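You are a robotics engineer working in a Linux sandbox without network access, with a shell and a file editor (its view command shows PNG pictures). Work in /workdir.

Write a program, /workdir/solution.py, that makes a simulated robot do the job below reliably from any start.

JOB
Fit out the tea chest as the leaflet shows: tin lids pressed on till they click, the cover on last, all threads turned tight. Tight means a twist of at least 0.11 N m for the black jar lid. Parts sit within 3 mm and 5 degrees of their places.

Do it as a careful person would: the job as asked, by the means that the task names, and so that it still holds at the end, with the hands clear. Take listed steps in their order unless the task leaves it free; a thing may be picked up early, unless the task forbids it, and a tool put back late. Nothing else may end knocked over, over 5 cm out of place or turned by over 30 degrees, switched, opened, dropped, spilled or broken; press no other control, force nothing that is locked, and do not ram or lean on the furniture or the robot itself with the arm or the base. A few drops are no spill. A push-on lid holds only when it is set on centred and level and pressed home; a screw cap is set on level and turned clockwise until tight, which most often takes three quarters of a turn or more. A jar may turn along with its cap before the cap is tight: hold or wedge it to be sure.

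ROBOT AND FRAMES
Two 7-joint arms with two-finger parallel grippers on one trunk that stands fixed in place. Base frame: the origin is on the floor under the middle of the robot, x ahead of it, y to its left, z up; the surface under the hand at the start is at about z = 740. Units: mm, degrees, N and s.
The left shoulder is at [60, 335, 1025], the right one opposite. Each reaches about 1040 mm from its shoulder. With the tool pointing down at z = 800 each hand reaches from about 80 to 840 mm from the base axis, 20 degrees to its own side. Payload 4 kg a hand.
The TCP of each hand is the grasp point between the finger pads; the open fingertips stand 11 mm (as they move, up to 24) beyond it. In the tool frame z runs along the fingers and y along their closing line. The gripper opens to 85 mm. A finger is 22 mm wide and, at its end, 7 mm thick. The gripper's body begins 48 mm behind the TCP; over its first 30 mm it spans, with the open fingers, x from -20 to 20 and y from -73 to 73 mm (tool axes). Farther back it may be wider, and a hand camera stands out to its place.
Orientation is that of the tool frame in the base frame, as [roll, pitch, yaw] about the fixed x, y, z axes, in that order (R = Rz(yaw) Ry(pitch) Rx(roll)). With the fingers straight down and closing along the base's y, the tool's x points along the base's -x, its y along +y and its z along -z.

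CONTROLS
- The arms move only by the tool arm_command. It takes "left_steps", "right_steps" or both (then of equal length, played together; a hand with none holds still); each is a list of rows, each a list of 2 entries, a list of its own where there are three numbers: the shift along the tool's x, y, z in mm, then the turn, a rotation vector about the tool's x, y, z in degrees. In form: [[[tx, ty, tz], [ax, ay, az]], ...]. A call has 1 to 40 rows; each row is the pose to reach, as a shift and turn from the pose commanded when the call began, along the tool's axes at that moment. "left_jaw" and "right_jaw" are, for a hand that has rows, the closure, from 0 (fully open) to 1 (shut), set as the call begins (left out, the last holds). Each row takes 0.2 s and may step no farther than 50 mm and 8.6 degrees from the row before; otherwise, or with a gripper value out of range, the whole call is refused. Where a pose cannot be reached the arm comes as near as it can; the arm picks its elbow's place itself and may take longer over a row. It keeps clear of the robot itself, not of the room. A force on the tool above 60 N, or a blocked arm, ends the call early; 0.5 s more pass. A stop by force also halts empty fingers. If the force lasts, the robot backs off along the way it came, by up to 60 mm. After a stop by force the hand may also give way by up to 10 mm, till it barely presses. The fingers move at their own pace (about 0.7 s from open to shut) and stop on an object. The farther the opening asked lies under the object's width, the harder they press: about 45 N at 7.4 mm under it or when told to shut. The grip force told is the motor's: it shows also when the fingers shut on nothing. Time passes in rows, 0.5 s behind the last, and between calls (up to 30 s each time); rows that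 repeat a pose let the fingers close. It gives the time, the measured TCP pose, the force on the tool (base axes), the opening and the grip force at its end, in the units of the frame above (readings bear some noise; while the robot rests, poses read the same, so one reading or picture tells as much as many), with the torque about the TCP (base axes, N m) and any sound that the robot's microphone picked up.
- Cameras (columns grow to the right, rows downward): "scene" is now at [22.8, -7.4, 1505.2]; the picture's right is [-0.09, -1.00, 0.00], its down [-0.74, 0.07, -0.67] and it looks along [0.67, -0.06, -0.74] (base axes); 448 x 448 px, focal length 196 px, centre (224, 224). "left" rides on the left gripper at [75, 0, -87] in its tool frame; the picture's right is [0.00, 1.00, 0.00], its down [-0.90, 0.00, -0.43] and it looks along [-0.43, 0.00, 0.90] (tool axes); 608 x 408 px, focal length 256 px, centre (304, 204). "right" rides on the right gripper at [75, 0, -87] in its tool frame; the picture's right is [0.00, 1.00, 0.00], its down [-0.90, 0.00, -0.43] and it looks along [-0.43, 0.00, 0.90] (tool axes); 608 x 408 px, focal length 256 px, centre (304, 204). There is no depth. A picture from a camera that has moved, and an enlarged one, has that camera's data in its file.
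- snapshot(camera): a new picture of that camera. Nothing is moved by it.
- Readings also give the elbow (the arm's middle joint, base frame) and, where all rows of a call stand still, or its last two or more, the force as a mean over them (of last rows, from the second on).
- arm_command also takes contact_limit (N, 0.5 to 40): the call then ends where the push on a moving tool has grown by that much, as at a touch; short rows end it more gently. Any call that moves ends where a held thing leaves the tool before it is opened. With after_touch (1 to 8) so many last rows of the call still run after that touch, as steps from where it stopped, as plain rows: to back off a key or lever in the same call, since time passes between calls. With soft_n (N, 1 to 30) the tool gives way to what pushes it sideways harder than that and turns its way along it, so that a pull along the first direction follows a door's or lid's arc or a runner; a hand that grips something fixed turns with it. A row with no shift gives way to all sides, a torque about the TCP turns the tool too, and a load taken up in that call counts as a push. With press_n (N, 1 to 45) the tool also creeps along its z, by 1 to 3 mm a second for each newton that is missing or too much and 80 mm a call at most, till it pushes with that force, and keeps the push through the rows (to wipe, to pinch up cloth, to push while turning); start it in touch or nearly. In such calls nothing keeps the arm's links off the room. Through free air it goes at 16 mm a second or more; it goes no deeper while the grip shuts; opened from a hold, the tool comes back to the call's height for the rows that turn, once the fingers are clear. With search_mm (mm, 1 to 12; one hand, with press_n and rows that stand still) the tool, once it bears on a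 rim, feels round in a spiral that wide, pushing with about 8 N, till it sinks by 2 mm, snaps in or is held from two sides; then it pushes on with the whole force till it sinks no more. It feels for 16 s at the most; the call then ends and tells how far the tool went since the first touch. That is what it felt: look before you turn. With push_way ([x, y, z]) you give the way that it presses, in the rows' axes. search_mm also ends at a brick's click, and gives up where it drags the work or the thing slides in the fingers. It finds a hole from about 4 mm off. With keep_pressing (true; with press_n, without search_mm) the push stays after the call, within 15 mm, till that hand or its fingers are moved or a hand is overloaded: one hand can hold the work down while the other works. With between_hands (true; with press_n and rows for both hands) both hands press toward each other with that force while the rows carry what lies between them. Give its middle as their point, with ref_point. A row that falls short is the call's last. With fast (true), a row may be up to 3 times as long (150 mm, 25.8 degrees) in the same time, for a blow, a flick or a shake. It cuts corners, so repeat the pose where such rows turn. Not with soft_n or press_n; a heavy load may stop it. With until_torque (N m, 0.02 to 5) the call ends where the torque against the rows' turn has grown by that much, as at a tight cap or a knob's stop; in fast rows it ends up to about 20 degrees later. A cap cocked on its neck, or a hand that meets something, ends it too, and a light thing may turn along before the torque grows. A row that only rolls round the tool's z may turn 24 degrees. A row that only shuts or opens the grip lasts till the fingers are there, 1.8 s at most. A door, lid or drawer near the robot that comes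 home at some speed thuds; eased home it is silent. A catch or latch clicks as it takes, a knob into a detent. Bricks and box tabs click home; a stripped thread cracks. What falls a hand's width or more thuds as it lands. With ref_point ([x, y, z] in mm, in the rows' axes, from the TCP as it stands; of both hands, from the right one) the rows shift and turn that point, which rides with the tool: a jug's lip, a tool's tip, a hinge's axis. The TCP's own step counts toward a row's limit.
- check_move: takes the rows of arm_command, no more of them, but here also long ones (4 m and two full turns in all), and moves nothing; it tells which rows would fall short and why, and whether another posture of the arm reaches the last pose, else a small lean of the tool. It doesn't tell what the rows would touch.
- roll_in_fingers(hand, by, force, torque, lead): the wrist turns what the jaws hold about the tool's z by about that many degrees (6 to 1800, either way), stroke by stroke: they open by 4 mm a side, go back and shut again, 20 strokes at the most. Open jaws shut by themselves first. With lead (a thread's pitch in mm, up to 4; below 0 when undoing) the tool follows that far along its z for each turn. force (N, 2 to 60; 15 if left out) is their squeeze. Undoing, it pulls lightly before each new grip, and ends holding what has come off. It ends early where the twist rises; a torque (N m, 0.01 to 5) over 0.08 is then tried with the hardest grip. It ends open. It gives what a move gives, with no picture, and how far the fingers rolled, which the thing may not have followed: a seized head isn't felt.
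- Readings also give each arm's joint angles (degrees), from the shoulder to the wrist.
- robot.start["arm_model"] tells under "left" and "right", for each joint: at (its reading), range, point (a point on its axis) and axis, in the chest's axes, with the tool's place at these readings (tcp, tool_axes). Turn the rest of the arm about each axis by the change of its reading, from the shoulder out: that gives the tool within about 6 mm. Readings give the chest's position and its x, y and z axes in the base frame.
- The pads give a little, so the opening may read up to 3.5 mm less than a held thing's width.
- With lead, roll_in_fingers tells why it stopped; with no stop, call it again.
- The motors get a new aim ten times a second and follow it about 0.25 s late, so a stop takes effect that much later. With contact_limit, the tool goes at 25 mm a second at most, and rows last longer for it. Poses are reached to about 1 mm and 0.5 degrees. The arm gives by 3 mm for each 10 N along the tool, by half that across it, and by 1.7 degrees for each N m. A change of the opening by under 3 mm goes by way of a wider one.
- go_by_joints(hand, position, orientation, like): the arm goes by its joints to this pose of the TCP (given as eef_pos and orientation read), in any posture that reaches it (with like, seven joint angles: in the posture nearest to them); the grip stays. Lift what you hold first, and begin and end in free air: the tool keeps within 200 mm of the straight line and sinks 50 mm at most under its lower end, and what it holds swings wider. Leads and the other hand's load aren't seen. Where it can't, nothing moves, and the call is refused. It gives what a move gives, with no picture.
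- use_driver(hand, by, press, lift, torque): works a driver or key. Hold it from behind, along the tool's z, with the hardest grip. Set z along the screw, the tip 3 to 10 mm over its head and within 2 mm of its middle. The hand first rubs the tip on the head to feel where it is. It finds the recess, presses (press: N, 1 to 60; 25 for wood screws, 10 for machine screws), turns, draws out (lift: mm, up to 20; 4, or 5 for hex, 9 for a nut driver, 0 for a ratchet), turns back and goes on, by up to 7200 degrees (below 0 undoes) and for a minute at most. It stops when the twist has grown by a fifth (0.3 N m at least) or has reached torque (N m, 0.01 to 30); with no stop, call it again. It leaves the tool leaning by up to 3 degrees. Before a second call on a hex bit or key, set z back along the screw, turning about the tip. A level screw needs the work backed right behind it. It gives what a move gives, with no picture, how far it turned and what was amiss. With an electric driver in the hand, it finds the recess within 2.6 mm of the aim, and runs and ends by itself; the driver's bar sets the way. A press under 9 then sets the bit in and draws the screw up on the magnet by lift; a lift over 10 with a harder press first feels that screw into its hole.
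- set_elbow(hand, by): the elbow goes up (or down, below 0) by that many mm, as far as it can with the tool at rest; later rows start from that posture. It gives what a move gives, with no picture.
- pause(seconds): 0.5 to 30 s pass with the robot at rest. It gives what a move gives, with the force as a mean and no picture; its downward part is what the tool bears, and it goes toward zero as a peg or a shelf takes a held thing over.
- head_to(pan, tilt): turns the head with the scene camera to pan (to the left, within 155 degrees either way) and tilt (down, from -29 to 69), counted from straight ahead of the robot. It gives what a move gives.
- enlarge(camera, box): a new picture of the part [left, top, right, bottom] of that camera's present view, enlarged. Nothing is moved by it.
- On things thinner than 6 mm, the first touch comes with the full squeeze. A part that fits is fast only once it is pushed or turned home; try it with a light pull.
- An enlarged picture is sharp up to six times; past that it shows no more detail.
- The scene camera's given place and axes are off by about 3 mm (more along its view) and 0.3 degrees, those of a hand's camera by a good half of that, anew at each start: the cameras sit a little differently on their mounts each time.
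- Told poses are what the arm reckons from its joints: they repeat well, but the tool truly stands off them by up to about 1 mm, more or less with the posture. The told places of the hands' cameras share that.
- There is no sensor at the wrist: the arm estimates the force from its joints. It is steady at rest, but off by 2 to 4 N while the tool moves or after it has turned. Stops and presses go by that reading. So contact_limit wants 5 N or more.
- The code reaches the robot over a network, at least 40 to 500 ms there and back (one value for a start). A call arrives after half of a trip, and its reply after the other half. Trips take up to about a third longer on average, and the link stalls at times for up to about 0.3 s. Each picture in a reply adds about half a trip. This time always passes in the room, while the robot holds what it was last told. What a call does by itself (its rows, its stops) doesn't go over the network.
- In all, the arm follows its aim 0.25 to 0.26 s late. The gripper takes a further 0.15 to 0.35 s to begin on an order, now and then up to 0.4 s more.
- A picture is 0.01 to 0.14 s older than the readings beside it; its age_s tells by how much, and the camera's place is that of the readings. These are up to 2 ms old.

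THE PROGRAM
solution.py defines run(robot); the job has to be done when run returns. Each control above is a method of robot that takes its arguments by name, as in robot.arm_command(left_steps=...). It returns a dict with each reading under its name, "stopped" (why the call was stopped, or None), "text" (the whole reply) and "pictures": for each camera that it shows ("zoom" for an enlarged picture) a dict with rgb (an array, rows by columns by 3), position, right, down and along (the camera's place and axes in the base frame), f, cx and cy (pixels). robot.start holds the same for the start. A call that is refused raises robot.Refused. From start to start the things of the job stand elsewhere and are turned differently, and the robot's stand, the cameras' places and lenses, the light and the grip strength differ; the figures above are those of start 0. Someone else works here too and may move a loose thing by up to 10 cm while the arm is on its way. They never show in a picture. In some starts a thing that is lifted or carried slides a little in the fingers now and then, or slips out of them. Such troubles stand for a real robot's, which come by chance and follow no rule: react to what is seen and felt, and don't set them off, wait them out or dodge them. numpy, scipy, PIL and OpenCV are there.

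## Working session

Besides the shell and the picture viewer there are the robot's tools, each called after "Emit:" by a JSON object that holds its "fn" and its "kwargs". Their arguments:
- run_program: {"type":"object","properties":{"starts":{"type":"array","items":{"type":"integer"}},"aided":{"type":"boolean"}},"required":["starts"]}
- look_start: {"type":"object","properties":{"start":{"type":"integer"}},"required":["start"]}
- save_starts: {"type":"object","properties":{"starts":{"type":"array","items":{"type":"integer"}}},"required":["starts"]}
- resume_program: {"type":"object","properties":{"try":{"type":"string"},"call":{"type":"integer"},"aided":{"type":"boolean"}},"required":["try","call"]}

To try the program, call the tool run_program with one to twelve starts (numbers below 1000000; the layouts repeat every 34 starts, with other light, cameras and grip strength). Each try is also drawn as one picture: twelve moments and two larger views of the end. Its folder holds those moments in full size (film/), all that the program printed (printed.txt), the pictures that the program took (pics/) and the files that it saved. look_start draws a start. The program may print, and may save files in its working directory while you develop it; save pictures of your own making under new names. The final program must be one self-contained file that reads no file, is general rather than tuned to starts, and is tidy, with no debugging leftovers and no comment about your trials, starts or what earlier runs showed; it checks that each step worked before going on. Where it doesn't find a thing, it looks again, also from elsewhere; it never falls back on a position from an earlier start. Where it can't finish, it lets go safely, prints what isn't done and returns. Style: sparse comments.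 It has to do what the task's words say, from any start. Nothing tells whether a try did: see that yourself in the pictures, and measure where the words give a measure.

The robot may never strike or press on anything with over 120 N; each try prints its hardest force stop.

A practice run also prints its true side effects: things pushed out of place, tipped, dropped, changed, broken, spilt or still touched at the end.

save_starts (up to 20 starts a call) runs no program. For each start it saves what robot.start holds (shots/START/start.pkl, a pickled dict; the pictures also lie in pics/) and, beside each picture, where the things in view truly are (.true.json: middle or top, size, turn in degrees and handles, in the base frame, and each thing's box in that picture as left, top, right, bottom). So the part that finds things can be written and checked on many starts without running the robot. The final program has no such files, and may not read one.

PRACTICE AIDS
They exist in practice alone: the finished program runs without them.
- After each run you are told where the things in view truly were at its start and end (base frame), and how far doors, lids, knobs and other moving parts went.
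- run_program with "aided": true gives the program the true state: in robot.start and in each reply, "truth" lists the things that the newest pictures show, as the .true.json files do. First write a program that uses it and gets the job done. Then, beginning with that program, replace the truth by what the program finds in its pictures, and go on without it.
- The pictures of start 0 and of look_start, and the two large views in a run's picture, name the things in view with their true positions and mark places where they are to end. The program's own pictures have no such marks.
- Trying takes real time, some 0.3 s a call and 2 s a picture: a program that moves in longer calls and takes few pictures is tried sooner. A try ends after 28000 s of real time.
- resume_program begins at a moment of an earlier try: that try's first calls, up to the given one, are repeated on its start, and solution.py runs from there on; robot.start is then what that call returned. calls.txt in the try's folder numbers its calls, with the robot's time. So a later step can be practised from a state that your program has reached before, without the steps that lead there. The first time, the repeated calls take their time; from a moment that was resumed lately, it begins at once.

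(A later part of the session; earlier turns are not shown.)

```bash
cd /workdir; ls; ls src tmp; wc -l src/*.py; cat src/a_geom.py src/b_parts.py src/c_arm.py
```

```text
__pycache__
aid.py
build.sh
core.py
dev.py
lib0.py
pics
runs
shots
solution.py
src
start0
tmp
src:
a_geom.py
b_parts.py
c_arm.py
d_vision.py
e_survey.py
f_plan.py
g_bench.py
h_job.py

tmp:
aim.py
all.png
ba.py
cal.py
col.pkl
col.py
col2.py
dims.py
dz.py
e.py
ed.py
err.py
ev.py
far.py
h2.py
h3.py
held.py
hull.py
lg.sh
lim.py
m.png
m2.png
maps.py
meas.py
meas2.py
mont.py
probe.py
s.py
show.py
slips.py
sum.sh
tab.py
truth.py
tsurvey.py
u.py
wall.py
x.py
z.py
  159 src/a_geom.py
  215 src/b_parts.py
  173 src/c_arm.py
  231 src/d_vision.py
  150 src/e_survey.py
   71 src/f_plan.py
  169 src/g_bench.py
  274 src/h_job.py
 1442 total
"""Fit out the tea chest as its leaflet shows.

The head camera finds the things roughly. The hand cameras then fit edge models
to each part, on the table and in the fingers, and to the place it goes to.
Lengths are in mm, angles in degrees, poses are 4 x 4 matrices.
"""
import math
from dataclasses import dataclass, replace
from itertools import product

import cv2
import numpy as np
from numpy.linalg import inv, norm
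from scipy import ndimage
from scipy.spatial.transform import Rotation

TABLE = 740.0


class Trouble(Exception):
    """A step did not go as expected."""


class Lost(Trouble):
    def __init__(self, thing):
        super().__init__(f'the {thing.name} was not found')
        self.thing = thing


# ---------------------------------------------------------------- geometry

def wrap(angle, period=360):
    return (angle + period / 2) % period - period / 2


def rigid(rotation, position):
    pose = np.eye(4)
    pose[:3, :3], pose[:3, 3] = rotation, position
    return pose


def frame(x=0.0, y=0.0, z=0.0, yaw=0.0):
    c, s = math.cos(math.radians(yaw)), math.sin(math.radians(yaw))
    return rigid([[c, -s, 0], [s, c, 0], [0, 0, 1]], [x, y, z])


def twist(motion):
    """The pose for a shift and a rotation vector."""
    return rigid(Rotation.from_rotvec(motion[3:], degrees=True).as_matrix(), motion[:3])


def untwist(pose):
    return np.r_[pose[:3, 3], Rotation.from_matrix(pose[:3, :3]).as_rotvec(degrees=True)]


def apply(pose, points):
    return np.asarray(points, float) @ pose[:3, :3].T + pose[:3, 3]


def raised(pose, height):
    return frame(z=height) @ pose


def heading(pose):
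    return math.degrees(math.atan2(pose[1, 0] - pose[0, 1], pose[0, 0] + pose[1, 1]))


def bearing(vector):
    return math.degrees(math.atan2(vector[1], vector[0]))


def slant(pose):
    return math.degrees(math.acos(min(1.0, abs(pose[2, 2]))))


def apart(a, b):
    return norm(a[:2, 3] - b[:2, 3])


def unit(vectors):
    return vectors / (norm(vectors, axis=-1, keepdims=True) + 1e-12)


def grid(*axes):
    return np.stack(np.meshgrid(*axes, indexing='ij'), -1).reshape(-1, len(axes)).astype(float)


def circle(radius, z, count=72):
    angles = np.linspace(0, 2 * np.pi, count, endpoint=False)
    return np.c_[radius * np.cos(angles), radius * np.sin(angles), np.full(count, z)]


def oblong(a, b, z, radius=0.0):
    """The outline of a rectangle with half sides a, b and round corners, anticlockwise."""
    corners = np.array([[1, 1, 0], [-1, 1, 0], [-1, -1, 0], [1, -1, 0]]) * [a - radius, b - radius, 0]
    each = 6 if radius else 1
    return np.repeat(corners, each, 0) + apply(frame(yaw=45 / each), circle(radius, z, 4 * each))


def beads(loop, spacing):
    """Points along a closed polyline, with the direction of travel at each."""
    legs = np.roll(loop, -1, 0) - loop
    points, ways = [], []
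    for corner, leg in zip(loop, legs):
        length = norm(leg)
        if length > 0.5:
            count = max(5, int(length / spacing)) if length > 2 * spacing else 1
            points += [corner + leg * (k + 1) / (count + 1) for k in range(count)]
            ways += [leg / length] * count
    return np.array(points), np.array(ways)


@dataclass(frozen=True)
class Block:
    """An upright prism over a rounded rectangle with half sides a, b."""
    a: float
    b: float
    low: float
    high: float
    radius: float = 0.0
    x: float = 0.0
    y: float = 0.0

    def distance(self, points):
        u = abs(points[..., 0] - self.x) - self.a + self.radius
        v = abs(points[..., 1] - self.y) - self.b + self.radius
        side = np.hypot(u.clip(0), v.clip(0)) + np.maximum(u, v).clip(None, 0) - self.radius
        end = np.maximum(self.low - points[..., 2], points[..., 2] - self.high)
        return np.hypot(side.clip(0), end.clip(0)) + np.maximum(side, end).clip(None, 0)

    def skin(self):
        outline = oblong(self.a, self.b, 0, self.radius)[::2 if self.radius else 1]
        if not self.radius:
            steps = np.linspace(0, 1, 2 + int(max(self.a, self.b) / 15), endpoint=False)
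            outline = np.concatenate([outline + (np.roll(outline, 1, 0) - outline) * s for s in steps])
        levels = np.linspace(self.low, self.high, 2 + int((self.high - self.low) / 30))
        return np.concatenate([outline + [self.x, self.y, z] for z in levels])


def drum(radius, low, high):
    return Block(radius, radius, low, high, radius)


def walls(a, b, thickness, high):
    half = thickness / 2
    return [block for side in (-1, 1) for block in (Block(a, half, 0, high, y=side * (b - half)),
                                                    Block(half, b, 0, high, x=side * (a - half)))]


def distance(bodies, points):
    """How far each point is from the nearest of the bodies, given as (pose, blocks)."""
    least = np.full(points.shape[:-1], 999.0)
    for pose, blocks in bodies:
        local = apply(inv(pose), points)
        for block in blocks:
            least = np.minimum(least, block.distance(local))
    return least


# ---------------------------------------------------------------- the parts
# A part's frame has its origin under its middle; in their places, labels face the chest's -y.

# Ranges of hue, saturation and brightness, with the table's colour taken for white.
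PAINTS = {
    'table': ((-200, 200), (-1, .07), (.5, 1.35)),
    'yellow': ((49, 70), (.33, 9), (.15, 9)),
    'blue': ((220, 265), (.22, 9), (.15, 9)),
    'red': ((-10, 14), (.35, 9), (.15, 9)),
    'green': ((118, 165), (.22, 9), (.15, 9)),
    'brass': ((43, 64), (.4, 9), (.2, 9)),
    'honey': ((28, 45), (.62, 9), (.4, 9)),
    'dark wood': ((10, 35), (.36, 9), (0, 1.15)),
    'glazed wood': ((-20, 35), (.14, 9), (0, 1.15)),
    'pale wood': ((30, 48), (.25, .66), (.65, 9)),
    'tea': ((22, 72), (.11, .42), (.25, .95)),
    'white': ((-75, 25), (.05, .26), (1.05, 9)),
    'grey': ((-85, 20), (.05, .28), (.2, 9)),
    'black': ((-200, 200), (-1, .36), (0, .55)),
}

# How red, green and blue change across an edge, from its outside to its inside.
ANY = (0, 0, 0)
BRIGHTER = (.33, .33, .33)
DARKER = (-.33, -.33, -.33)
REDDER = (1, -.6, -.4)
PALE_WOOD = (.7, .5, -.3)
HONEY = (.5, 0, -1)
HUES = {'yellow': (.7, .5, -.9), 'blue': (-.8, -.2, 1), 'red': REDDER, 'green': (-.8, 1.2, -.4)}


@dataclass(frozen=True, eq=False)
class Patch:
    """Points that show a paint (or, if absent is set, anything else) to an eye that they face."""
    paint: str
    points: np.ndarray
    normals: np.ndarray
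    absent: bool = False


def face(paint, *points):
    points = np.concatenate(points)
    return Patch(paint, points, np.tile([0.0, 0, 1], (len(points), 1)))


def wall(paint, *outlines, absent=False):
    points, ways = np.concatenate([beads(outline, 14) for outline in outlines], 1)
    return Patch(paint, points, np.cross(ways, [0, 0, 1]), absent)


def surround(a, b, top, radius=0.0, paint='table', gap=5):
    below, above = (oblong(a + gap, b + gap, z, radius and radius + gap) for z in (0, top))
    return wall(paint, below, above[::-1], absent=paint != 'table')


def disc(paint, radius, z):
    return face(paint, circle(radius, z, 14), circle(radius / 2, z, 6))


@dataclass(frozen=True, eq=False)
class Label:
    outline: np.ndarray     # of the wall that bears it
    half_angle: float
    heights: tuple          # on the label
    beside: tuple           # heights of bare wall
    step: int               # between the ways that it may face


@dataclass(frozen=True, eq=False)
class Shape:
    blocks: tuple
    patches: tuple
    loops: tuple = ()       # sharp edges, as (closed polyline, contrast)
    hull: tuple = ()        # (points, contrast) of a convex silhouette
    label: Label = None
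    period: int = 0         # the turn that leaves its form the same; 0 if any does
    foot: float = 0         # its height over the table before it is fitted
    width: float = 0        # between the fingers
    grip: tuple = (0, 0)    # the band of heights that the pads cover
    sides: tuple = tuple(range(0, 360, 15))

    @property
    def skin(self):
        return np.concatenate([block.skin() for block in self.blocks])

    @property
    def radius(self):
        return norm(self.skin[:, :2], axis=1).max()


def divider_shape(half, tops):
    board = grid(np.linspace(3 - half, half - 3, 12), [0], (14, 25, 36))
    return Shape((Block(half, 4, 0, 38),),
                 (face('pale wood', board), surround(half, 4, 38, paint='pale wood', gap=3)),
                 loops=tuple((oblong(a, 4, 38) + [x, 0, 0], PALE_WOOD) for x, a in tops),
                 hull=(np.r_[oblong(half, 4, 0), oblong(half, 4, 38)], PALE_WOOD),
                 period=180, foot=8, width=8, grip=(20, 38), sides=(0, 180))


def tin_shape(colour):
    body = wall(colour, *(circle(24, z, 18) for z in (5, 12, 18, 46)))
    return Shape((drum(25, 0, 50), drum(22, 50, 61)), (body, disc('tea', 16, 60), surround(25, 25, 58, 25)),
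                 loops=((circle(20.1, 61), DARKER),),
                 hull=(np.r_[circle(24.85, 1.2), circle(24.8, 49.5), circle(21, 60.7)], ANY),
                 label=Label(circle(25, 0, 180), 57, (25, 39), (17, 46), 1), width=50, grip=(40, 50))


def lid_shape(colour):
    outline = np.r_[circle(25.15, 0.3), circle(25.15, 13), circle(24.55, 14.4), circle(23.2, 15)]
    patches = disc(colour, 22, 15), wall(colour, circle(24, 3, 18)), surround(25, 25, 15, 25)
    return Shape((drum(25.5, 0, 15),), patches, hull=(outline, HUES[colour]), width=50.5, grip=(3, 14))


LEAFLET = Shape(
    (Block(5, 210, 0, 20),),
    (face('white', grid([3], np.linspace(-205, 205, 40), [6]), grid([30], (-206, 206), [52])),
     face('table', grid([-9], np.linspace(-205, 205, 40), [0])),
     face('table', grid([3], (-220, 220), [6]), grid([30], (-220, 220), [52]))))
CHEST = Shape(
    (Block(101, 70, 0, 10), *walls(101, 70, 12, 40), *walls(93.5, 62.5, 4, 48)),
    (wall('dark wood', oblong(100, 69, 5), oblong(100, 69, 35)),
     face('dark wood', beads(oblong(97, 66, 41), 14)[0]), surround(101, 70, 44)),
    loops=((oblong(90, 59, 48), DARKER), (oblong(89, 58, 10), ANY),
           *((oblong(4.4, 18, 0)[:, [0, 2, 1]] + [x, y, 28], ANY) for x in (-31, 31) for y in (-58, 58))),
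    hull=(np.concatenate([oblong(b + 31, b, z) for b, z in ((69.6, 0), (69.6, 40), (63.6, 46), (62.3, 48))]), REDDER),
    label=Label(oblong(101, 70, 0), 26, (14, 27), (5, 35), 180), period=180)
LONG_DIVIDER = divider_shape(92, ((-64.3, 27.7), (0, 25.3), (64.3, 27.7)))
SHORT_DIVIDER = divider_shape(61, ((0, 61),))
JAR = Shape(
    (Block(25, 25, 0, 49, 4), drum(18, 49, 61)),
    (wall('honey', *(oblong(23, 23, z) for z in (3, 9, 40, 46))), disc('honey', 10, 58), surround(25, 25, 52)),
    loops=((circle(15.4, 61), HONEY),),
    hull=(np.concatenate([oblong(20 + r, 20 + r, z, r) for r, rise in ((4.5, 4.5), (4.1, 2.6), (2.9, 1))
                          for z in (rise, 49 - rise)]), (.7, 0, -.7)),
    label=Label(oblong(25, 25, 0), 34, (16, 32), (8, 41), 90),
    period=90, width=50, grip=(40, 49), sides=(0, 90, 180, 270))
CAP = Shape(
    (drum(22, 0, 14),), (disc('black', 19, 14), wall('black', circle(21, 3, 18)), surround(23, 23, 14, 23)),
    loops=((circle(21.55, 13.8), ANY),), hull=(np.r_[circle(21.6, 0), circle(21.5, 13.8)], ANY),
    width=44, grip=(4, 14))
CUP = Shape(
    (drum(25, 0, 50),),
    (wall('grey', *(circle(23, z, 18) for z in (8, 25))), face('white', circle(22, 48, 18)),
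     wall('white', circle(24, 42, 18)), surround(25, 25, 50, 25)),
    loops=((circle(22.1, 50), DARKER), (circle(24.8, 49.8), BRIGHTER)),
    hull=(np.r_[circle(25, 1.8), circle(24.8, 49.8)], ANY), width=50, grip=(40, 50))
STRAINER = Shape(
    (drum(20, 0, 33), drum(24.5, 33, 45)),
    (wall('grey', *(circle(19, z, 18) for z in (8, 20, 32))), disc('grey', 20, 45), surround(24, 24, 45, 24)),
    loops=((circle(21.45, 45), ANY), (circle(24.3, 45), ANY)),
    hull=(np.r_[circle(19.6, 4.4), circle(24.3, 33), circle(24.3, 45)], ANY), width=49, grip=(35, 45))
COVER = Shape(
    (*walls(101, 70, 5, 42), drum(11, 40, 69)),
    (disc('brass', 6, 66), wall('dark wood', oblong(100, 69, 5), oblong(100, 69, 34)),
     face('glazed wood', beads(oblong(98, 67, 36), 14)[0]), surround(101, 70, 42)),
    loops=((circle(10.5, 68.6), (.6, .4, -.6)),), hull=(np.r_[oblong(101, 70, 0), oblong(101, 70, 40)], REDDER),
    period=180, width=22, grip=(50, 69))

FLOOR, RIM, PITCH = 10, 48, 62


@dataclass(eq=False)
class Thing:
    name: str
    shape: Shape
    base: 'Thing' = None        # what it is put into or onto
    seat: np.ndarray = None     # its final pose in the frame of its base
    entry: float = 0            # how far over its seat it first can touch
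    fixing: str = None
    play: float = 0             # how far over its seat it rests till it is fixed
    pose: np.ndarray = None
    reading: object = None      # of its label, till the pose has been turned to agree with it
    placed: bool = False
    fast: bool = False

    @property
    def body(self):
        return self.pose, self.shape.blocks

    @property
    def looks(self):
        """In the chest, a thing that has sharp edges is known by them alone."""
        return replace(self.shape, hull=()) if self.placed and self.shape.loops and self.shape is not COVER else self.shape

    @property
    def home(self):
        return self.base.pose @ self.seat


def kit():
    """The chest and its parts, in the leaflet's order."""
    def cell(column, row):
        return frame(column * PITCH, row * PITCH / 2, FLOOR)

    chest = Thing('tea chest', CHEST)
    depth = RIM - FLOOR
    jar = Thing('honey jar', JAR, chest, cell(0, -1), depth)
    cup = Thing('drip cup', CUP, chest, cell(1, -1), depth)
    cells = {'yellow': cell(-1, -1), 'blue': cell(1, 1), 'red': cell(0, 1), 'green': cell(-1, 1)}
    tins = {colour: Thing(f'{colour} tin', tin_shape(colour), chest, seat, depth) for colour, seat in cells.items()}
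    return chest, [
        Thing('long divider', LONG_DIVIDER, chest, frame(z=FLOOR), depth),
        Thing('left short divider', SHORT_DIVIDER, chest, frame(-PITCH / 2, 0, FLOOR, 90), depth, 'push', 18),
        Thing('right short divider', SHORT_DIVIDER, chest, frame(PITCH / 2, 0, FLOOR, 90), depth, 'push', 18),
        jar,
        cup,
        Thing('black jar lid', CAP, jar, frame(z=50.7), 10.3, 'screw', 3),
        Thing('strainer', STRAINER, cup, frame(z=18), 32),
        *tins.values(),
        *(Thing(f'{colour} lid', lid_shape(colour), tin, frame(z=50), 11, 'snap', 1.5)
          for colour, tin in tins.items()),
        Thing('cover', COVER, chest, frame(z=40), 8),
    ]


# ---------------------------------------------------------------- the arms

DOWN = np.diag([-1.0, 1, -1, 1])
UPPER_ARM, FOREARM, HAND = 420.0, 313.0, 309.5
REACH = 722.0
FULL_OPENING = 85.0


def fingertip(opening):
    """How far the fingertips stand beyond the TCP."""
    return float(np.interp(opening, [0, 20, 40, 50, 60, 72, 85], [24.3, 24.1, 22.5, 20.9, 18.7, 15.5, 11]))


def gripper(opening):
    """The hand as blocks in the tool frame."""
    tip, half = fingertip(opening), opening / 2
    blocks = [Block(20, max(half + 31, 62), -80, -48), drum(44, -330, -80), Block(22, 48, -130, -90, x=78)]
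    for side in (-1, 1):
        blocks += [Block(11, 3.6, tip - 38, tip, y=side * (half + 3.6)),
                   Block(9, 5, tip - 40, tip - 8, y=side * (half + 7)),
                   Block(15, 7.5, tip - 52, tip - 37, y=side * (half + 7.5)),
                   Block(20, 19, tip - 75, tip - 47, y=side * max(half + 14, 24))]
    return blocks


def hand_skin(opening):
    return np.concatenate([block.skin() for block in gripper(opening)])


def tool_pose(yaw, lean=0.0):
    """The fingers pointing down, leaning about their closing line."""
    return frame(yaw=yaw) @ twist([0, 0, 0, 0, lean, 0]) @ DOWN


def wrist(pose):
    return pose[:3, 3] - HAND * pose[:3, 2]


def sweep(start, goal, turn, shares):
    """Poses on the way between two, the wrist going straight while the hand turns about the upright."""
    yaw = heading(start @ DOWN)
    leans = [untwist(frame(yaw=-y) @ pose @ DOWN) for y, pose in ((yaw, start), (yaw + turn, goal))]
    poses = []
    for s in shares:
        pose = frame(yaw=yaw + s * turn) @ twist(leans[0] + s * (leans[1] - leans[0])) @ DOWN
        pose[:3, 3] = wrist(start) + s * (wrist(goal) - wrist(start)) + HAND * pose[:3, 2]
        poses.append(pose)
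    return poses


class Arm:
    def __init__(self, robot, side):
        self.robot, self.side = robot, side
        self.sign = 1 if side == 'left' else -1
        self.shoulder = np.array([60.0, 333.0 * self.sign, 1025.0])
        self.reply = robot.start
        self.aim = self.pose
        self.sounds = ''

    def read(self, name):
        return np.array(self.reply[f'{self.side}_{name}'], float)

    @property
    def pose(self):
        rotation = Rotation.from_euler('xyz', self.read('orientation'), degrees=True)
        return rigid(rotation.as_matrix(), self.read('eef_pos'))

    @property
    def opening(self):
        return float(self.read('width'))

    @property
    def heard_snap(self):
        return self.sounds.rfind('snap') > self.sounds.rfind('pop')

    @property
    def roll(self):
        return -self.sign * self.read('joint angles')[6]

    @property
    def rest(self):
        """A pose out of the other arm's way and of the head's view."""
        return frame(480, 530 * self.sign, 1080) @ tool_pose(180 + 25 * self.sign + np.clip(self.roll, -130, 130))

    def posture(self, pose):
        """With the elbow up: the wrist's distance from the shoulder, its bend and its roll."""
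        line = wrist(pose) - self.shoulder
        stretch = norm(line)
        line /= stretch
        span = min(stretch, UPPER_ARM + FOREARM)
        cos = min(1.0, max(-1.0, (FOREARM ** 2 + span ** 2 - UPPER_ARM ** 2) / (2 * FOREARM * span)))
        forearm = cos * line - math.sqrt(1 - cos ** 2) * unit([0, 0, 1] - line[2] * line)
        x, y, z = forearm @ pose[:3, :3]
        return stretch, math.degrees(math.acos(min(1.0, z))), math.degrees(math.atan2(y, x))

    def swing(self, pose):
        """How far the upper arm leans out. Where it stands straight up, the shoulder may turn over."""
        line = wrist(pose) - self.shoulder
        cos = (UPPER_ARM ** 2 + line @ line - FOREARM ** 2) / (2 * UPPER_ARM * norm(line))
        return math.degrees(math.acos(unit(line)[2]) - math.acos(min(1.0, cos)))

    def strain(self, pose):
        """A cost for coming near the arm's limits; infinite beyond them."""
        stretch, bend, roll = self.posture(pose)
        if not (290 < stretch < REACH and 14 < bend < 112 and abs(roll) < 166):
            return math.inf
        return (max(0, stretch - 690) / 4 + max(0, abs(roll) - 135) / 6 + max(0, 30 - bend, bend - 100) / 3
                + max(0, 15 - self.swing(pose)))

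    def winding(self, pose, roll=None):
        """The hand's yaw, counted so that the last joint can turn from any one value to any other."""
        if roll is None:
            roll = self.posture(pose)[2]
        about = bearing(wrist(pose) - self.shoulder) + 180 + roll
        return about + wrap(heading(pose @ DOWN) - about)

    def turn_to(self, goal):
        return self.winding(goal) - self.winding(self.aim, self.roll)

    def play(self, poses, opening=None, **options):
        """Command a run of poses. Returns whether it ran to its end."""
        if opening is not None:
            options[f'{self.side}_jaw'] = float(np.clip(1 - opening / FULL_OPENING, 0, 1))
        for first in range(0, len(poses), 40):
            batch = poses[first:first + 40]
            steps = [untwist(inv(self.aim) @ pose).reshape(2, 3).tolist() for pose in batch]
            self.reply = self.robot.arm_command(**{f'{self.side}_steps': steps}, **options)
            self.sounds += str(self.reply.get('heard', ''))
            cut_short = self.reply['stopped'] or 'out of reach' in self.reply['text']
            # The commanded pose is known only by reckoning, so it is drawn toward the measured one.
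            doubt = 1 if cut_short else min(1, norm(steps[-1][0]) / 90)
            self.aim = batch[-1] @ twist(doubt * untwist(inv(batch[-1]) @ self.pose))
            if cut_short:
                return False
        return True

    def glide(self, legs, step=42.0, dwell=0, **options):
        """Go through the (pose, rough turn) legs, easing in and out of each."""
        poses, start = [], self.aim
        for goal, turn in legs:
            turn += wrap(heading(goal @ DOWN) - heading(start @ DOWN) - turn)
            probe = sweep(start, goal, turn, np.linspace(0, 1, 9))
            moves = np.array([untwist(inv(a) @ b) for a, b in zip(probe, probe[1:])])
            rows = 8 * max(norm(moves[:, :3], axis=1).max() / step, norm(moves[:, 3:], axis=1).max() / 8.2)
            pace = np.r_[.3, .7, np.ones(max(0, math.ceil(rows - 2))), .7, .3] if rows > .4 else np.ones(1)
            poses += sweep(start, goal, turn, np.cumsum(pace) / pace.sum())
            start = goal
        return self.play(poses + poses[-1:] * dwell, **options)

    def reach_for(self, goal, **options):
        return self.glide([(goal, 0)], **options)

    def move(self, goal, **options):
        if not self.reach_for(goal, **options):
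            raise Trouble(f'the {self.side} arm did not get through')

    def lower(self, depth, force, step=4.0):
        """Go straight down till something is felt. Returns whether it was."""
        return not self.reach_for(raised(self.aim, -depth), step=step, contact_limit=force)

    def jaws(self, opening):
        self.play([self.aim], opening)

    def unwind(self):
        """Bring the elbow back up, if it has wandered off."""
        joints = self.read('joint angles')
        if joints[1] < 5 or abs(joints[2]) > 50:
            like = [-bearing(wrist(self.pose) - self.shoulder), 25, 0, 75, 0, 80, joints[6]]
            self.reply = self.robot.go_by_joints(hand=self.side, position=self.read('eef_pos').tolist(),
                                                 orientation=self.read('orientation').tolist(), like=like)
            self.aim = self.pose
```

```bash
cd /workdir; cat src/d_vision.py src/e_survey.py
```

```text
# ---------------------------------------------------------------- pictures and edge models

MOUNT = rigid(np.array([[0, 1, 0], [-.90259, 0, -.43051], [-.43051, 0, .90259]]).T, [75, 0, -87])


def camera_pose(picture):
    left, _, right = np.linalg.svd(np.array([picture[axis] for axis in ('right', 'down', 'along')], float).T)
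    return rigid(left @ right, picture['position'])


def sample(image, pixels):
    return cv2.remap(image, np.float32(pixels), None, cv2.INTER_LINEAR, borderMode=cv2.BORDER_REPLICATE)


class View:
    """A picture, its camera's pose and, for a hand camera, the hand that shows in it."""

    def __init__(self, picture, pose=None, tool=None, opening=0.0):
        self.rgb = np.float32(picture['rgb'])
        self.pose = camera_pose(picture) if pose is None else pose
        self.eye = self.pose[:3, 3]
        self.focal = picture['f']
        self.centre = np.array([picture['cx'], picture['cy']]) - 0.5
        self.tool = tool
        self.hand = [] if tool is None else [(tool, gripper(opening)[3:] + [Block(24, 40, -80, -46)])]

    def project(self, points):
        local = (points - self.eye) @ self.pose[:3, :3]
        return self.centre + self.focal * local[..., :2] / local[..., 2:].clip(1)

    def colours(self, pixels):
        return sample(self.rgb, pixels)

    def frames(self, points):
        pixels = self.project(points)
        return ((pixels > 2) & (pixels < np.array(self.rgb.shape[1::-1]) - 3)).all(-1)

    def sees(self, points, bodies=()):
        return self.frames(points) & unhidden(points, self.eye, bodies) & unhidden(points, self.eye, self.hand, 0.2)


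def unhidden(points, eye, bodies, margin=1.5):
    rays = points[:, None] + unit(eye - points)[:, None] * np.arange(4, 190, 3.0)[:, None]
    return distance(bodies, rays).min(1) > margin


def edge_model(shape, eye):
    """The edges that show from an eye given in the shape's frame: points, directions, contrasts."""
    loops = list(shape.loops)
    if shape.hull:
        points, contrast = shape.hull
        flat = (points - eye)[:, :2] / (eye - points)[:, 2:]
        loops.append((points[cv2.convexHull(np.float32(flat * 1000), returnPoints=False).ravel()], contrast))
    parts = []
    for loop, contrast in loops:
        points, ways = beads(loop, 3.0)
        parts.append(np.stack([points, ways, np.tile(contrast, (len(points), 1))]))
    return np.concatenate(parts, 1)


def group_model(members, eye):
    """The same for several (pose, shape) that may hide each other."""
    parts = []
    for pose, shape in members:
        points, ways, contrasts = edge_model(shape, apply(inv(pose), eye))
        edges = np.stack([apply(pose, points), ways @ pose[:3, :3].T, contrasts])
        others = [(p, s.blocks) for p, s in members if p is not pose]
        parts.append(edges[:, unhidden(edges[0], eye, others) & unhidden(edges[0], eye, [(pose, shape.blocks)], -2.5)])
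    return np.concatenate(parts, 1)


class Edges:
    """The edge strength in a picture, on lines across the edges of a model."""

    def __init__(self, view, points, ways, contrasts, reach):
        self.view, self.points = view, points
        self.pixels = view.project(points)
        along = unit(view.project(points + 0.1 * ways) - self.pixels)
        self.normals = np.c_[-along[:, 1], along[:, 0]]
        self.scale = view.focal / ((points - view.eye) @ view.pose[:3, 2])
        pixel = 1 / np.median(self.scale)
        self.step = max(0.5 * pixel, 0.12)
        self.count = int(reach / self.step) + 2
        offsets = np.arange(-self.count - 6, self.count + 7) * self.step
        lines = self.pixels[:, None] + (self.normals * self.scale[:, None])[:, None] * offsets[:, None]
        profile = 12 + np.mean([view.colours(lines + k * along[:, None]) for k in range(-2, 3)], 0)
        level = ndimage.gaussian_filter1d(profile, 2.5 / self.step, axis=1, mode='nearest')
        drop = (-5 * ndimage.gaussian_filter1d(profile, 2, axis=1, order=1) / level)[:, 6:-6]
        self.strength = np.where(contrasts.any(1)[:, None], (drop * contrasts[:, None]).sum(2),
                                 0.6 * norm(drop, axis=2)).clip(0)

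    def slopes(self, pivot):
        """How far each edge moves outward for each of the six motions of the pivot frame."""
        moved = [self.view.project(apply(pivot @ twist(0.1 * axis) @ inv(pivot), self.points)) for axis in np.eye(6)]
        return 10 * ((np.array(moved) - self.pixels) * self.normals).sum(2).T / self.scale[:, None]

    def support(self, shifts):
        """The share of the model that lies on edges, for each row of outward shifts."""
        votes = ndimage.maximum_filter1d(self.strength / (self.strength + 0.12), 1 + 2 * int(0.5 / self.step), 1)
        cells = np.rint(shifts / self.step + self.count).astype(int).clip(0, 2 * self.count)
        return votes[np.arange(len(votes)), cells].mean(1)

    def nearest(self, spread):
        """The offset and the strength of the best edge close to each point."""
        offsets = np.arange(-self.count, self.count + 1) * self.step
        strength = self.strength
        peaks = (strength[:, 1:-1] >= strength[:, :-2]) & (strength[:, 1:-1] >= strength[:, 2:])
        best = 1 + (peaks * strength[:, 1:-1] / (1 + (offsets[1:-1] / spread) ** 2)).argmax(1)
        rows = np.arange(len(best))
        before, peak, after = (strength[rows, best + k] for k in (-1, 0, 1))
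        fraction = (0.5 * (after - before) / (2 * peak - before - after + 1e-9)).clip(-1, 1)
        return offsets[best] + fraction * self.step, peak * peaks[rows, best - 1]


@dataclass
class Match:
    pose: np.ndarray
    share: float = 0.0      # of the edge points in sight that lie on an edge
    count: int = 0          # edge points in sight

    def __bool__(self):
        return bool(self.count >= 20 and self.share > 0.37 + 1.5 / math.sqrt(self.count))


def align(view, model, pose, pivot, search, doubt, bodies=()):
    """Move a model onto the edges in a view.

    The motions are those of the pivot frame: search gives the range to be tried
    for each of the six, doubt how far each may plausibly be off.
    """
    def place(motion):
        return pivot @ twist(motion) @ inv(pivot) @ pose

    def in_sight(at):
        parts = model(apply(inv(at), view.eye))
        return parts[:, view.sees(apply(at, parts[0]), bodies)]

    def edges(at, parts, reach):
        return Edges(view, apply(at, parts[0]), parts[1] @ at[:3, :3].T, parts[2], reach)

    parts = in_sight(pose)
    if parts.shape[1] < 12:
        return Match(pose)
    slopes = edges(pose, parts, 1).slopes(pivot)
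    spans = abs(slopes).max(0) * search
    trials = grid(*(np.linspace(-r, r, 1 + 2 * math.ceil(span)) for r, span in zip(search, spans)))
    wide = edges(pose, parts, (abs(slopes) @ search).max() + 1)
    votes = np.concatenate([wide.support(batch @ slopes.T) for batch in np.array_split(trials, 1 + len(trials) // 4000)])
    motion = trials[np.argmax(votes - 0.01 * norm(trials / np.maximum(search, 1), axis=1))]

    parts = in_sight(place(motion))
    if parts.shape[1] < 12:
        return Match(pose)
    stiffness = np.diag(1 / np.maximum(doubt, 1e-3) ** 2)
    grain = max(1.0, wide.step / 0.3)
    for spread in grain * np.array([1.0, 0.6, 0.4, 0.3]):
        near = edges(place(motion), parts, 2.5 * spread)
        offsets, strength = near.nearest(2 * spread)
        slopes, change = near.slopes(pivot), np.zeros(6)
        for _ in range(4):
            misfit = offsets - slopes @ change
            weights = 6 * strength / (strength + 0.12) / (1 + (misfit / (0.6 * spread)) ** 2) ** 2
            change = np.linalg.solve(slopes.T * weights @ slopes + stiffness,
                                     slopes.T * weights @ offsets - stiffness @ motion)
        motion = motion + change
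    hits = (abs(offsets - slopes @ change) < 0.5 * grain) & (strength > 0.05)
    return Match(place(motion), hits.mean(), len(hits))


def match_upright(view, members, pose, reach, turn, bodies):
    """Find a group of upright things within reach and turn of a pose, at its height."""
    found = align(view, lambda eye: group_model(members, eye), pose, pose,
                  np.array([reach, reach, 0, 0, 0, turn]), np.array([reach, reach, 3, 0, 0, turn]), bodies)
    # A lens that is a little off makes things seem shifted along the camera's axis.
    axis = view.pose[:3, 2]
    found.pose = frame(*axis * (pose - found.pose)[2, 3] / axis[2]) @ found.pose
    return found


def finger_edges(opening):
    rows = []
    for side in (-1, 1):
        inner, outer = side * opening / 2, side * (opening / 2 + 6.8)
        rows += [([-10.6, inner, z], [0, 0, side]) for z in np.linspace(-22, 5, 14)]
        rows += [([x, inner, 11], [side, 0, 0]) for x in np.linspace(-7, 7, 10)]
        rows += [([11, outer, z], [0, 0, side]) for z in np.linspace(0, 7, 6)]
        rows += [([11, inner + side * y, 8], [0, 1, 0]) for y in np.linspace(1.9, 5.4, 6)]
    return np.array([(point, way, ANY) for point, way in rows], float).transpose(1, 0, 2)


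class HandCamera:
    """Gives views that are true to the arm's readings; the open fingers show how the camera sits."""

    def __init__(self, arm):
        self.arm = arm
        picture = arm.robot.start['pictures'][arm.side]
        self.lens = picture
        self.offset = arm.pose[:3, 3] - (camera_pose(picture) @ inv(MOUNT))[:3, 3]
        self.mount, self.trust = MOUNT, 0.0
        self.calibrate(picture)

    def calibrate(self, picture):
        found = align(View(picture, MOUNT), lambda eye: finger_edges(85.2), np.eye(4), MOUNT,
                      np.array([5, 5, 9, 0, 0, 0]), np.array([3, 3, 5, 0, 0, 0]))
        if found and found.share > self.trust - 0.05:
            self.mount, self.trust = inv(found.pose) @ MOUNT, found.share

    def look(self, points=None):
        """A view, enlarged on the points if any are given."""
        arm = self.arm
        box = None if points is None else box_round(View(self.lens, arm.pose @ self.mount), points, 3.5)
        picture = take(arm.robot, arm.side, box)
        tool = frame(*self.offset) @ camera_pose(picture) @ inv(MOUNT)
        return View(picture, tool @ self.mount, tool, arm.opening)


def box_round(view, points, zoom):
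    """The part of a picture that holds the points, enlarged by zoom at the most."""
    size = np.array(view.rgb.shape[1::-1])
    pixels = view.project(points).clip(0, size)
    half = size / 2 * np.clip((np.ptp(pixels, axis=0) / size).max(), 1 / zoom, 1)
    middle = ((pixels.min(0) + pixels.max(0)) / 2).clip(half, size - half)
    return None if half[0] > 0.42 * size[0] else [int(v) for v in np.r_[middle - half, middle + half]]


def take(robot, camera, box=None):
    if box is None:
        return robot.snapshot(camera=camera)['pictures'][camera]
    return robot.enlarge(camera=camera, box=box)['pictures']['zoom']


# ---------------------------------------------------------------- finding things by their colours

SPOTS = grid(range(260, 1070, 6), range(-780, 780, 6), [TABLE]).reshape(135, 260, 3)


def panorama(robot):
    """The table as the head sees it, pieced together from enlarged pictures."""
    whole = View(take(robot, 'scene'))
    size = len(whole.rgb)
    pixels = whole.project(grid((280, 1120), (-760, 760), (TABLE, TABLE + 70))).clip(0, size)
    side = int(np.ptp(pixels[:, 0]) / 3)
    rows = min(3, math.ceil(np.ptp(pixels[:, 1]) / side))
    left, top = int(pixels[:, 0].min()), int(min(pixels[:, 1].min(), size - rows * side))
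    tiles = [[take(robot, 'scene', [x, y, x + side, y + side]) for x in range(left, left + 3 * side, side)]
             for y in range(top, top + rows * side, side)]
    return View(dict(tiles[0][0], rgb=np.vstack([np.hstack([tile['rgb'] for tile in row]) for row in tiles])))


def table_colour(view, rgb):
    """The table's colour all over a view, as a smooth fit."""
    size = np.array(rgb.shape[1::-1])

    def terms(pixels):
        u, v = (pixels / size - 0.5).T
        return np.stack([u * 0 + 1, u, v, u * u, u * v, v * v], 1)

    points = grid(range(300, 960, 14), range(-540, 540, 14), [TABLE])
    points = points[view.frames(points)]
    pixels = view.project(points[view.sees(points)])
    logs = np.log(sample(rgb, pixels[None])[0])
    fit = np.median(logs, 0)
    for limit in (0.12, 0.08, 0.06, 0.05):
        off = logs - fit
        bare = (np.ptp(off, axis=1) < limit) & (abs(off.mean(1)) < 4 * limit)
        rows = terms(pixels[bare])
        weights = np.linalg.solve(rows.T @ rows + np.diag([1e-6, .1, .1, .1, .1, .1]), rows.T @ logs[bare])
        fit = terms(pixels) @ weights
    coarse = terms(grid(np.arange(.5, 16), np.arange(.5, 16))[:, ::-1] / 16 * size) @ weights
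    return cv2.resize(np.float32(np.exp(coarse)).reshape(16, 16, 3), tuple(size))


def within(values, limits, softness):
    return (0.5 + np.minimum(values - limits[0], limits[1] - values) / softness).clip(0, 1)


class Survey:
    """Finds things in a view by laying their patches of paint over it."""

    def __init__(self, view):
        self.view = view
        rgb = cv2.GaussianBlur(view.rgb, (0, 0), 0.9) + 2
        red, green, blue = cv2.split(rgb / table_colour(view, rgb))
        brightness = (red + green + blue) / 3
        saturation = np.hypot(red - green, green - blue) / brightness
        hue = np.degrees(np.arctan2(green - blue, red - green))
        self.maps = {}
        for paint, (hues, saturations, brightnesses) in PAINTS.items():
            middle = sum(hues) / 2
            self.maps[paint] = cv2.GaussianBlur(
                within(middle + wrap(hue - middle), hues, 5) * within(brightness, brightnesses, 0.3 * brightness)
                * within(saturation, saturations, 0.03 + 0.2 * saturation), (0, 0), 1)

    def explain(self, points):
        """Leave the outline round the points out of further searches."""
        outline = cv2.convexHull(np.int32(self.view.project(points)))
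        for paint, image in self.maps.items():
            cv2.fillConvexPoly(image, outline, 0.7 if paint == 'table' else 0.15)

    def rate(self, shape, places):
        """How well the shape fits at each (x, y, yaw), from 0 to 1."""
        rating = np.ones(len(places))
        for yaw in np.unique(places[:, 2]):
            rows = places[:, 2] == yaw
            pose = frame(z=TABLE + shape.foot, yaw=yaw)
            for patch in shape.patches:
                points = apply(pose, patch.points) + (places[rows] * [1, 1, 0])[:, None]
                facing = ((self.view.eye - points) * (patch.normals @ pose[:3, :3].T)).sum(2) > 0
                shown = abs(patch.absent - sample(self.maps[patch.paint], self.view.project(points)))
                rating[rows] *= (shown * facing * self.view.frames(points)).sum(1) / facing.sum(1).clip(1)
        return np.sqrt(rating)

    def share(self, paint, height, width):
        """How much of a paint shows round each of the spots."""
        points = SPOTS + [0, 0, height]
        shown = sample(self.maps[paint], self.view.project(points)) * self.view.frames(points)
        return ndimage.uniform_filter(shown, math.ceil(width / 6), mode='nearest')

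    def table_top(self):
        """Which of the spots lie on the table."""
        bare = self.share('table', 0, 40) > 0.7
        beyond = np.logical_or.accumulate
        inside = beyond(bare, 0) & beyond(bare, 1) & beyond(bare[:, ::-1], 1)[:, ::-1]
        return ndimage.binary_erosion(inside, iterations=2)

    def find(self, shape, area):
        """The pose in an area where a shape fits best, and how well it does."""
        first = shape.patches[0]
        share = self.share(first.paint, shape.foot + first.points[:, 2].mean(), np.ptp(first.points[:, 0]))
        spots = SPOTS[area & (share > 0.12)][:, :2]
        if not len(spots):
            return None, 0.0
        places = np.concatenate([np.c_[spots, np.full(len(spots), yaw)] for yaw in range(0, shape.period or 1, 9)])
        near = grid(*[np.linspace(-4, 4, 7)] * 2, np.linspace(-6, 6, 9) if shape.period else [0])
        places = (places[np.argsort(-self.rate(shape, places))[:6], None] + near).reshape(-1, 3)
        rating = self.rate(shape, places)
        best = places[rating.argmax()]
        x, y, yaw = places[(rating >= 0.98 * rating.max()) & (norm(places - best, axis=1) < 8)].mean(0)
        return frame(x, y, TABLE + shape.foot, yaw), rating.max()


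class LabelReading:
    """Gathers from several views which way a label faces, as a turn from its thing's -y."""

    def __init__(self, label):
        points, ways = beads(label.outline, 1.5)
        self.columns = points[:, None] + np.outer(label.heights + label.beside, [0, 0, 1])
        self.normals = np.cross(ways, [0, 0, 1])
        self.turns = np.arange(0, 360, label.step)
        angles = np.degrees(np.arctan2(points[:, 0], -points[:, 1]))
        self.covers = abs(wrap(angles - self.turns[:, None])) < label.half_angle
        self.votes = np.zeros(len(self.turns))

    def add(self, view, pose, bodies, weight=1.0):
        columns, normals = apply(pose, self.columns), self.normals @ pose[:3, :3].T
        sight = view.eye - columns[:, 0]
        seen = ((unit(sight) * normals).sum(1) > 0.15) & ((unit(sight * [1, 1, 0]) * normals).sum(1) > 0.35)
        for points in columns.transpose(1, 0, 2):
            seen &= view.sees(points, bodies)
        logs = np.log(8 + sample(cv2.GaussianBlur(view.rgb, (0, 0), 0.8), view.project(columns)))
        contrast = (logs[:, :2].mean(1) - logs[:, 2:].mean(1)).max(1)
        self.votes += self.covers @ (weight * seen * ((contrast - 0.35) / 0.2).clip(-1, 1))

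    @property
    def likely(self):
        return self.votes > self.votes.max() - 1.5

    @property
    def way(self):
        best = self.turns[self.votes.argmax()]
        return best + (wrap(self.turns[self.likely] - best).mean() if self.sure else 0)

    @property
    def sure(self):
        return abs(wrap(self.turns[self.likely] - self.turns[self.votes.argmax()])).max() < 7

    def worth(self, direction):
        """How much a look from a direction in the thing's frame would tell."""
        return self.covers[self.likely].var(0) @ (self.normals @ direction).clip(0) ** 3
```

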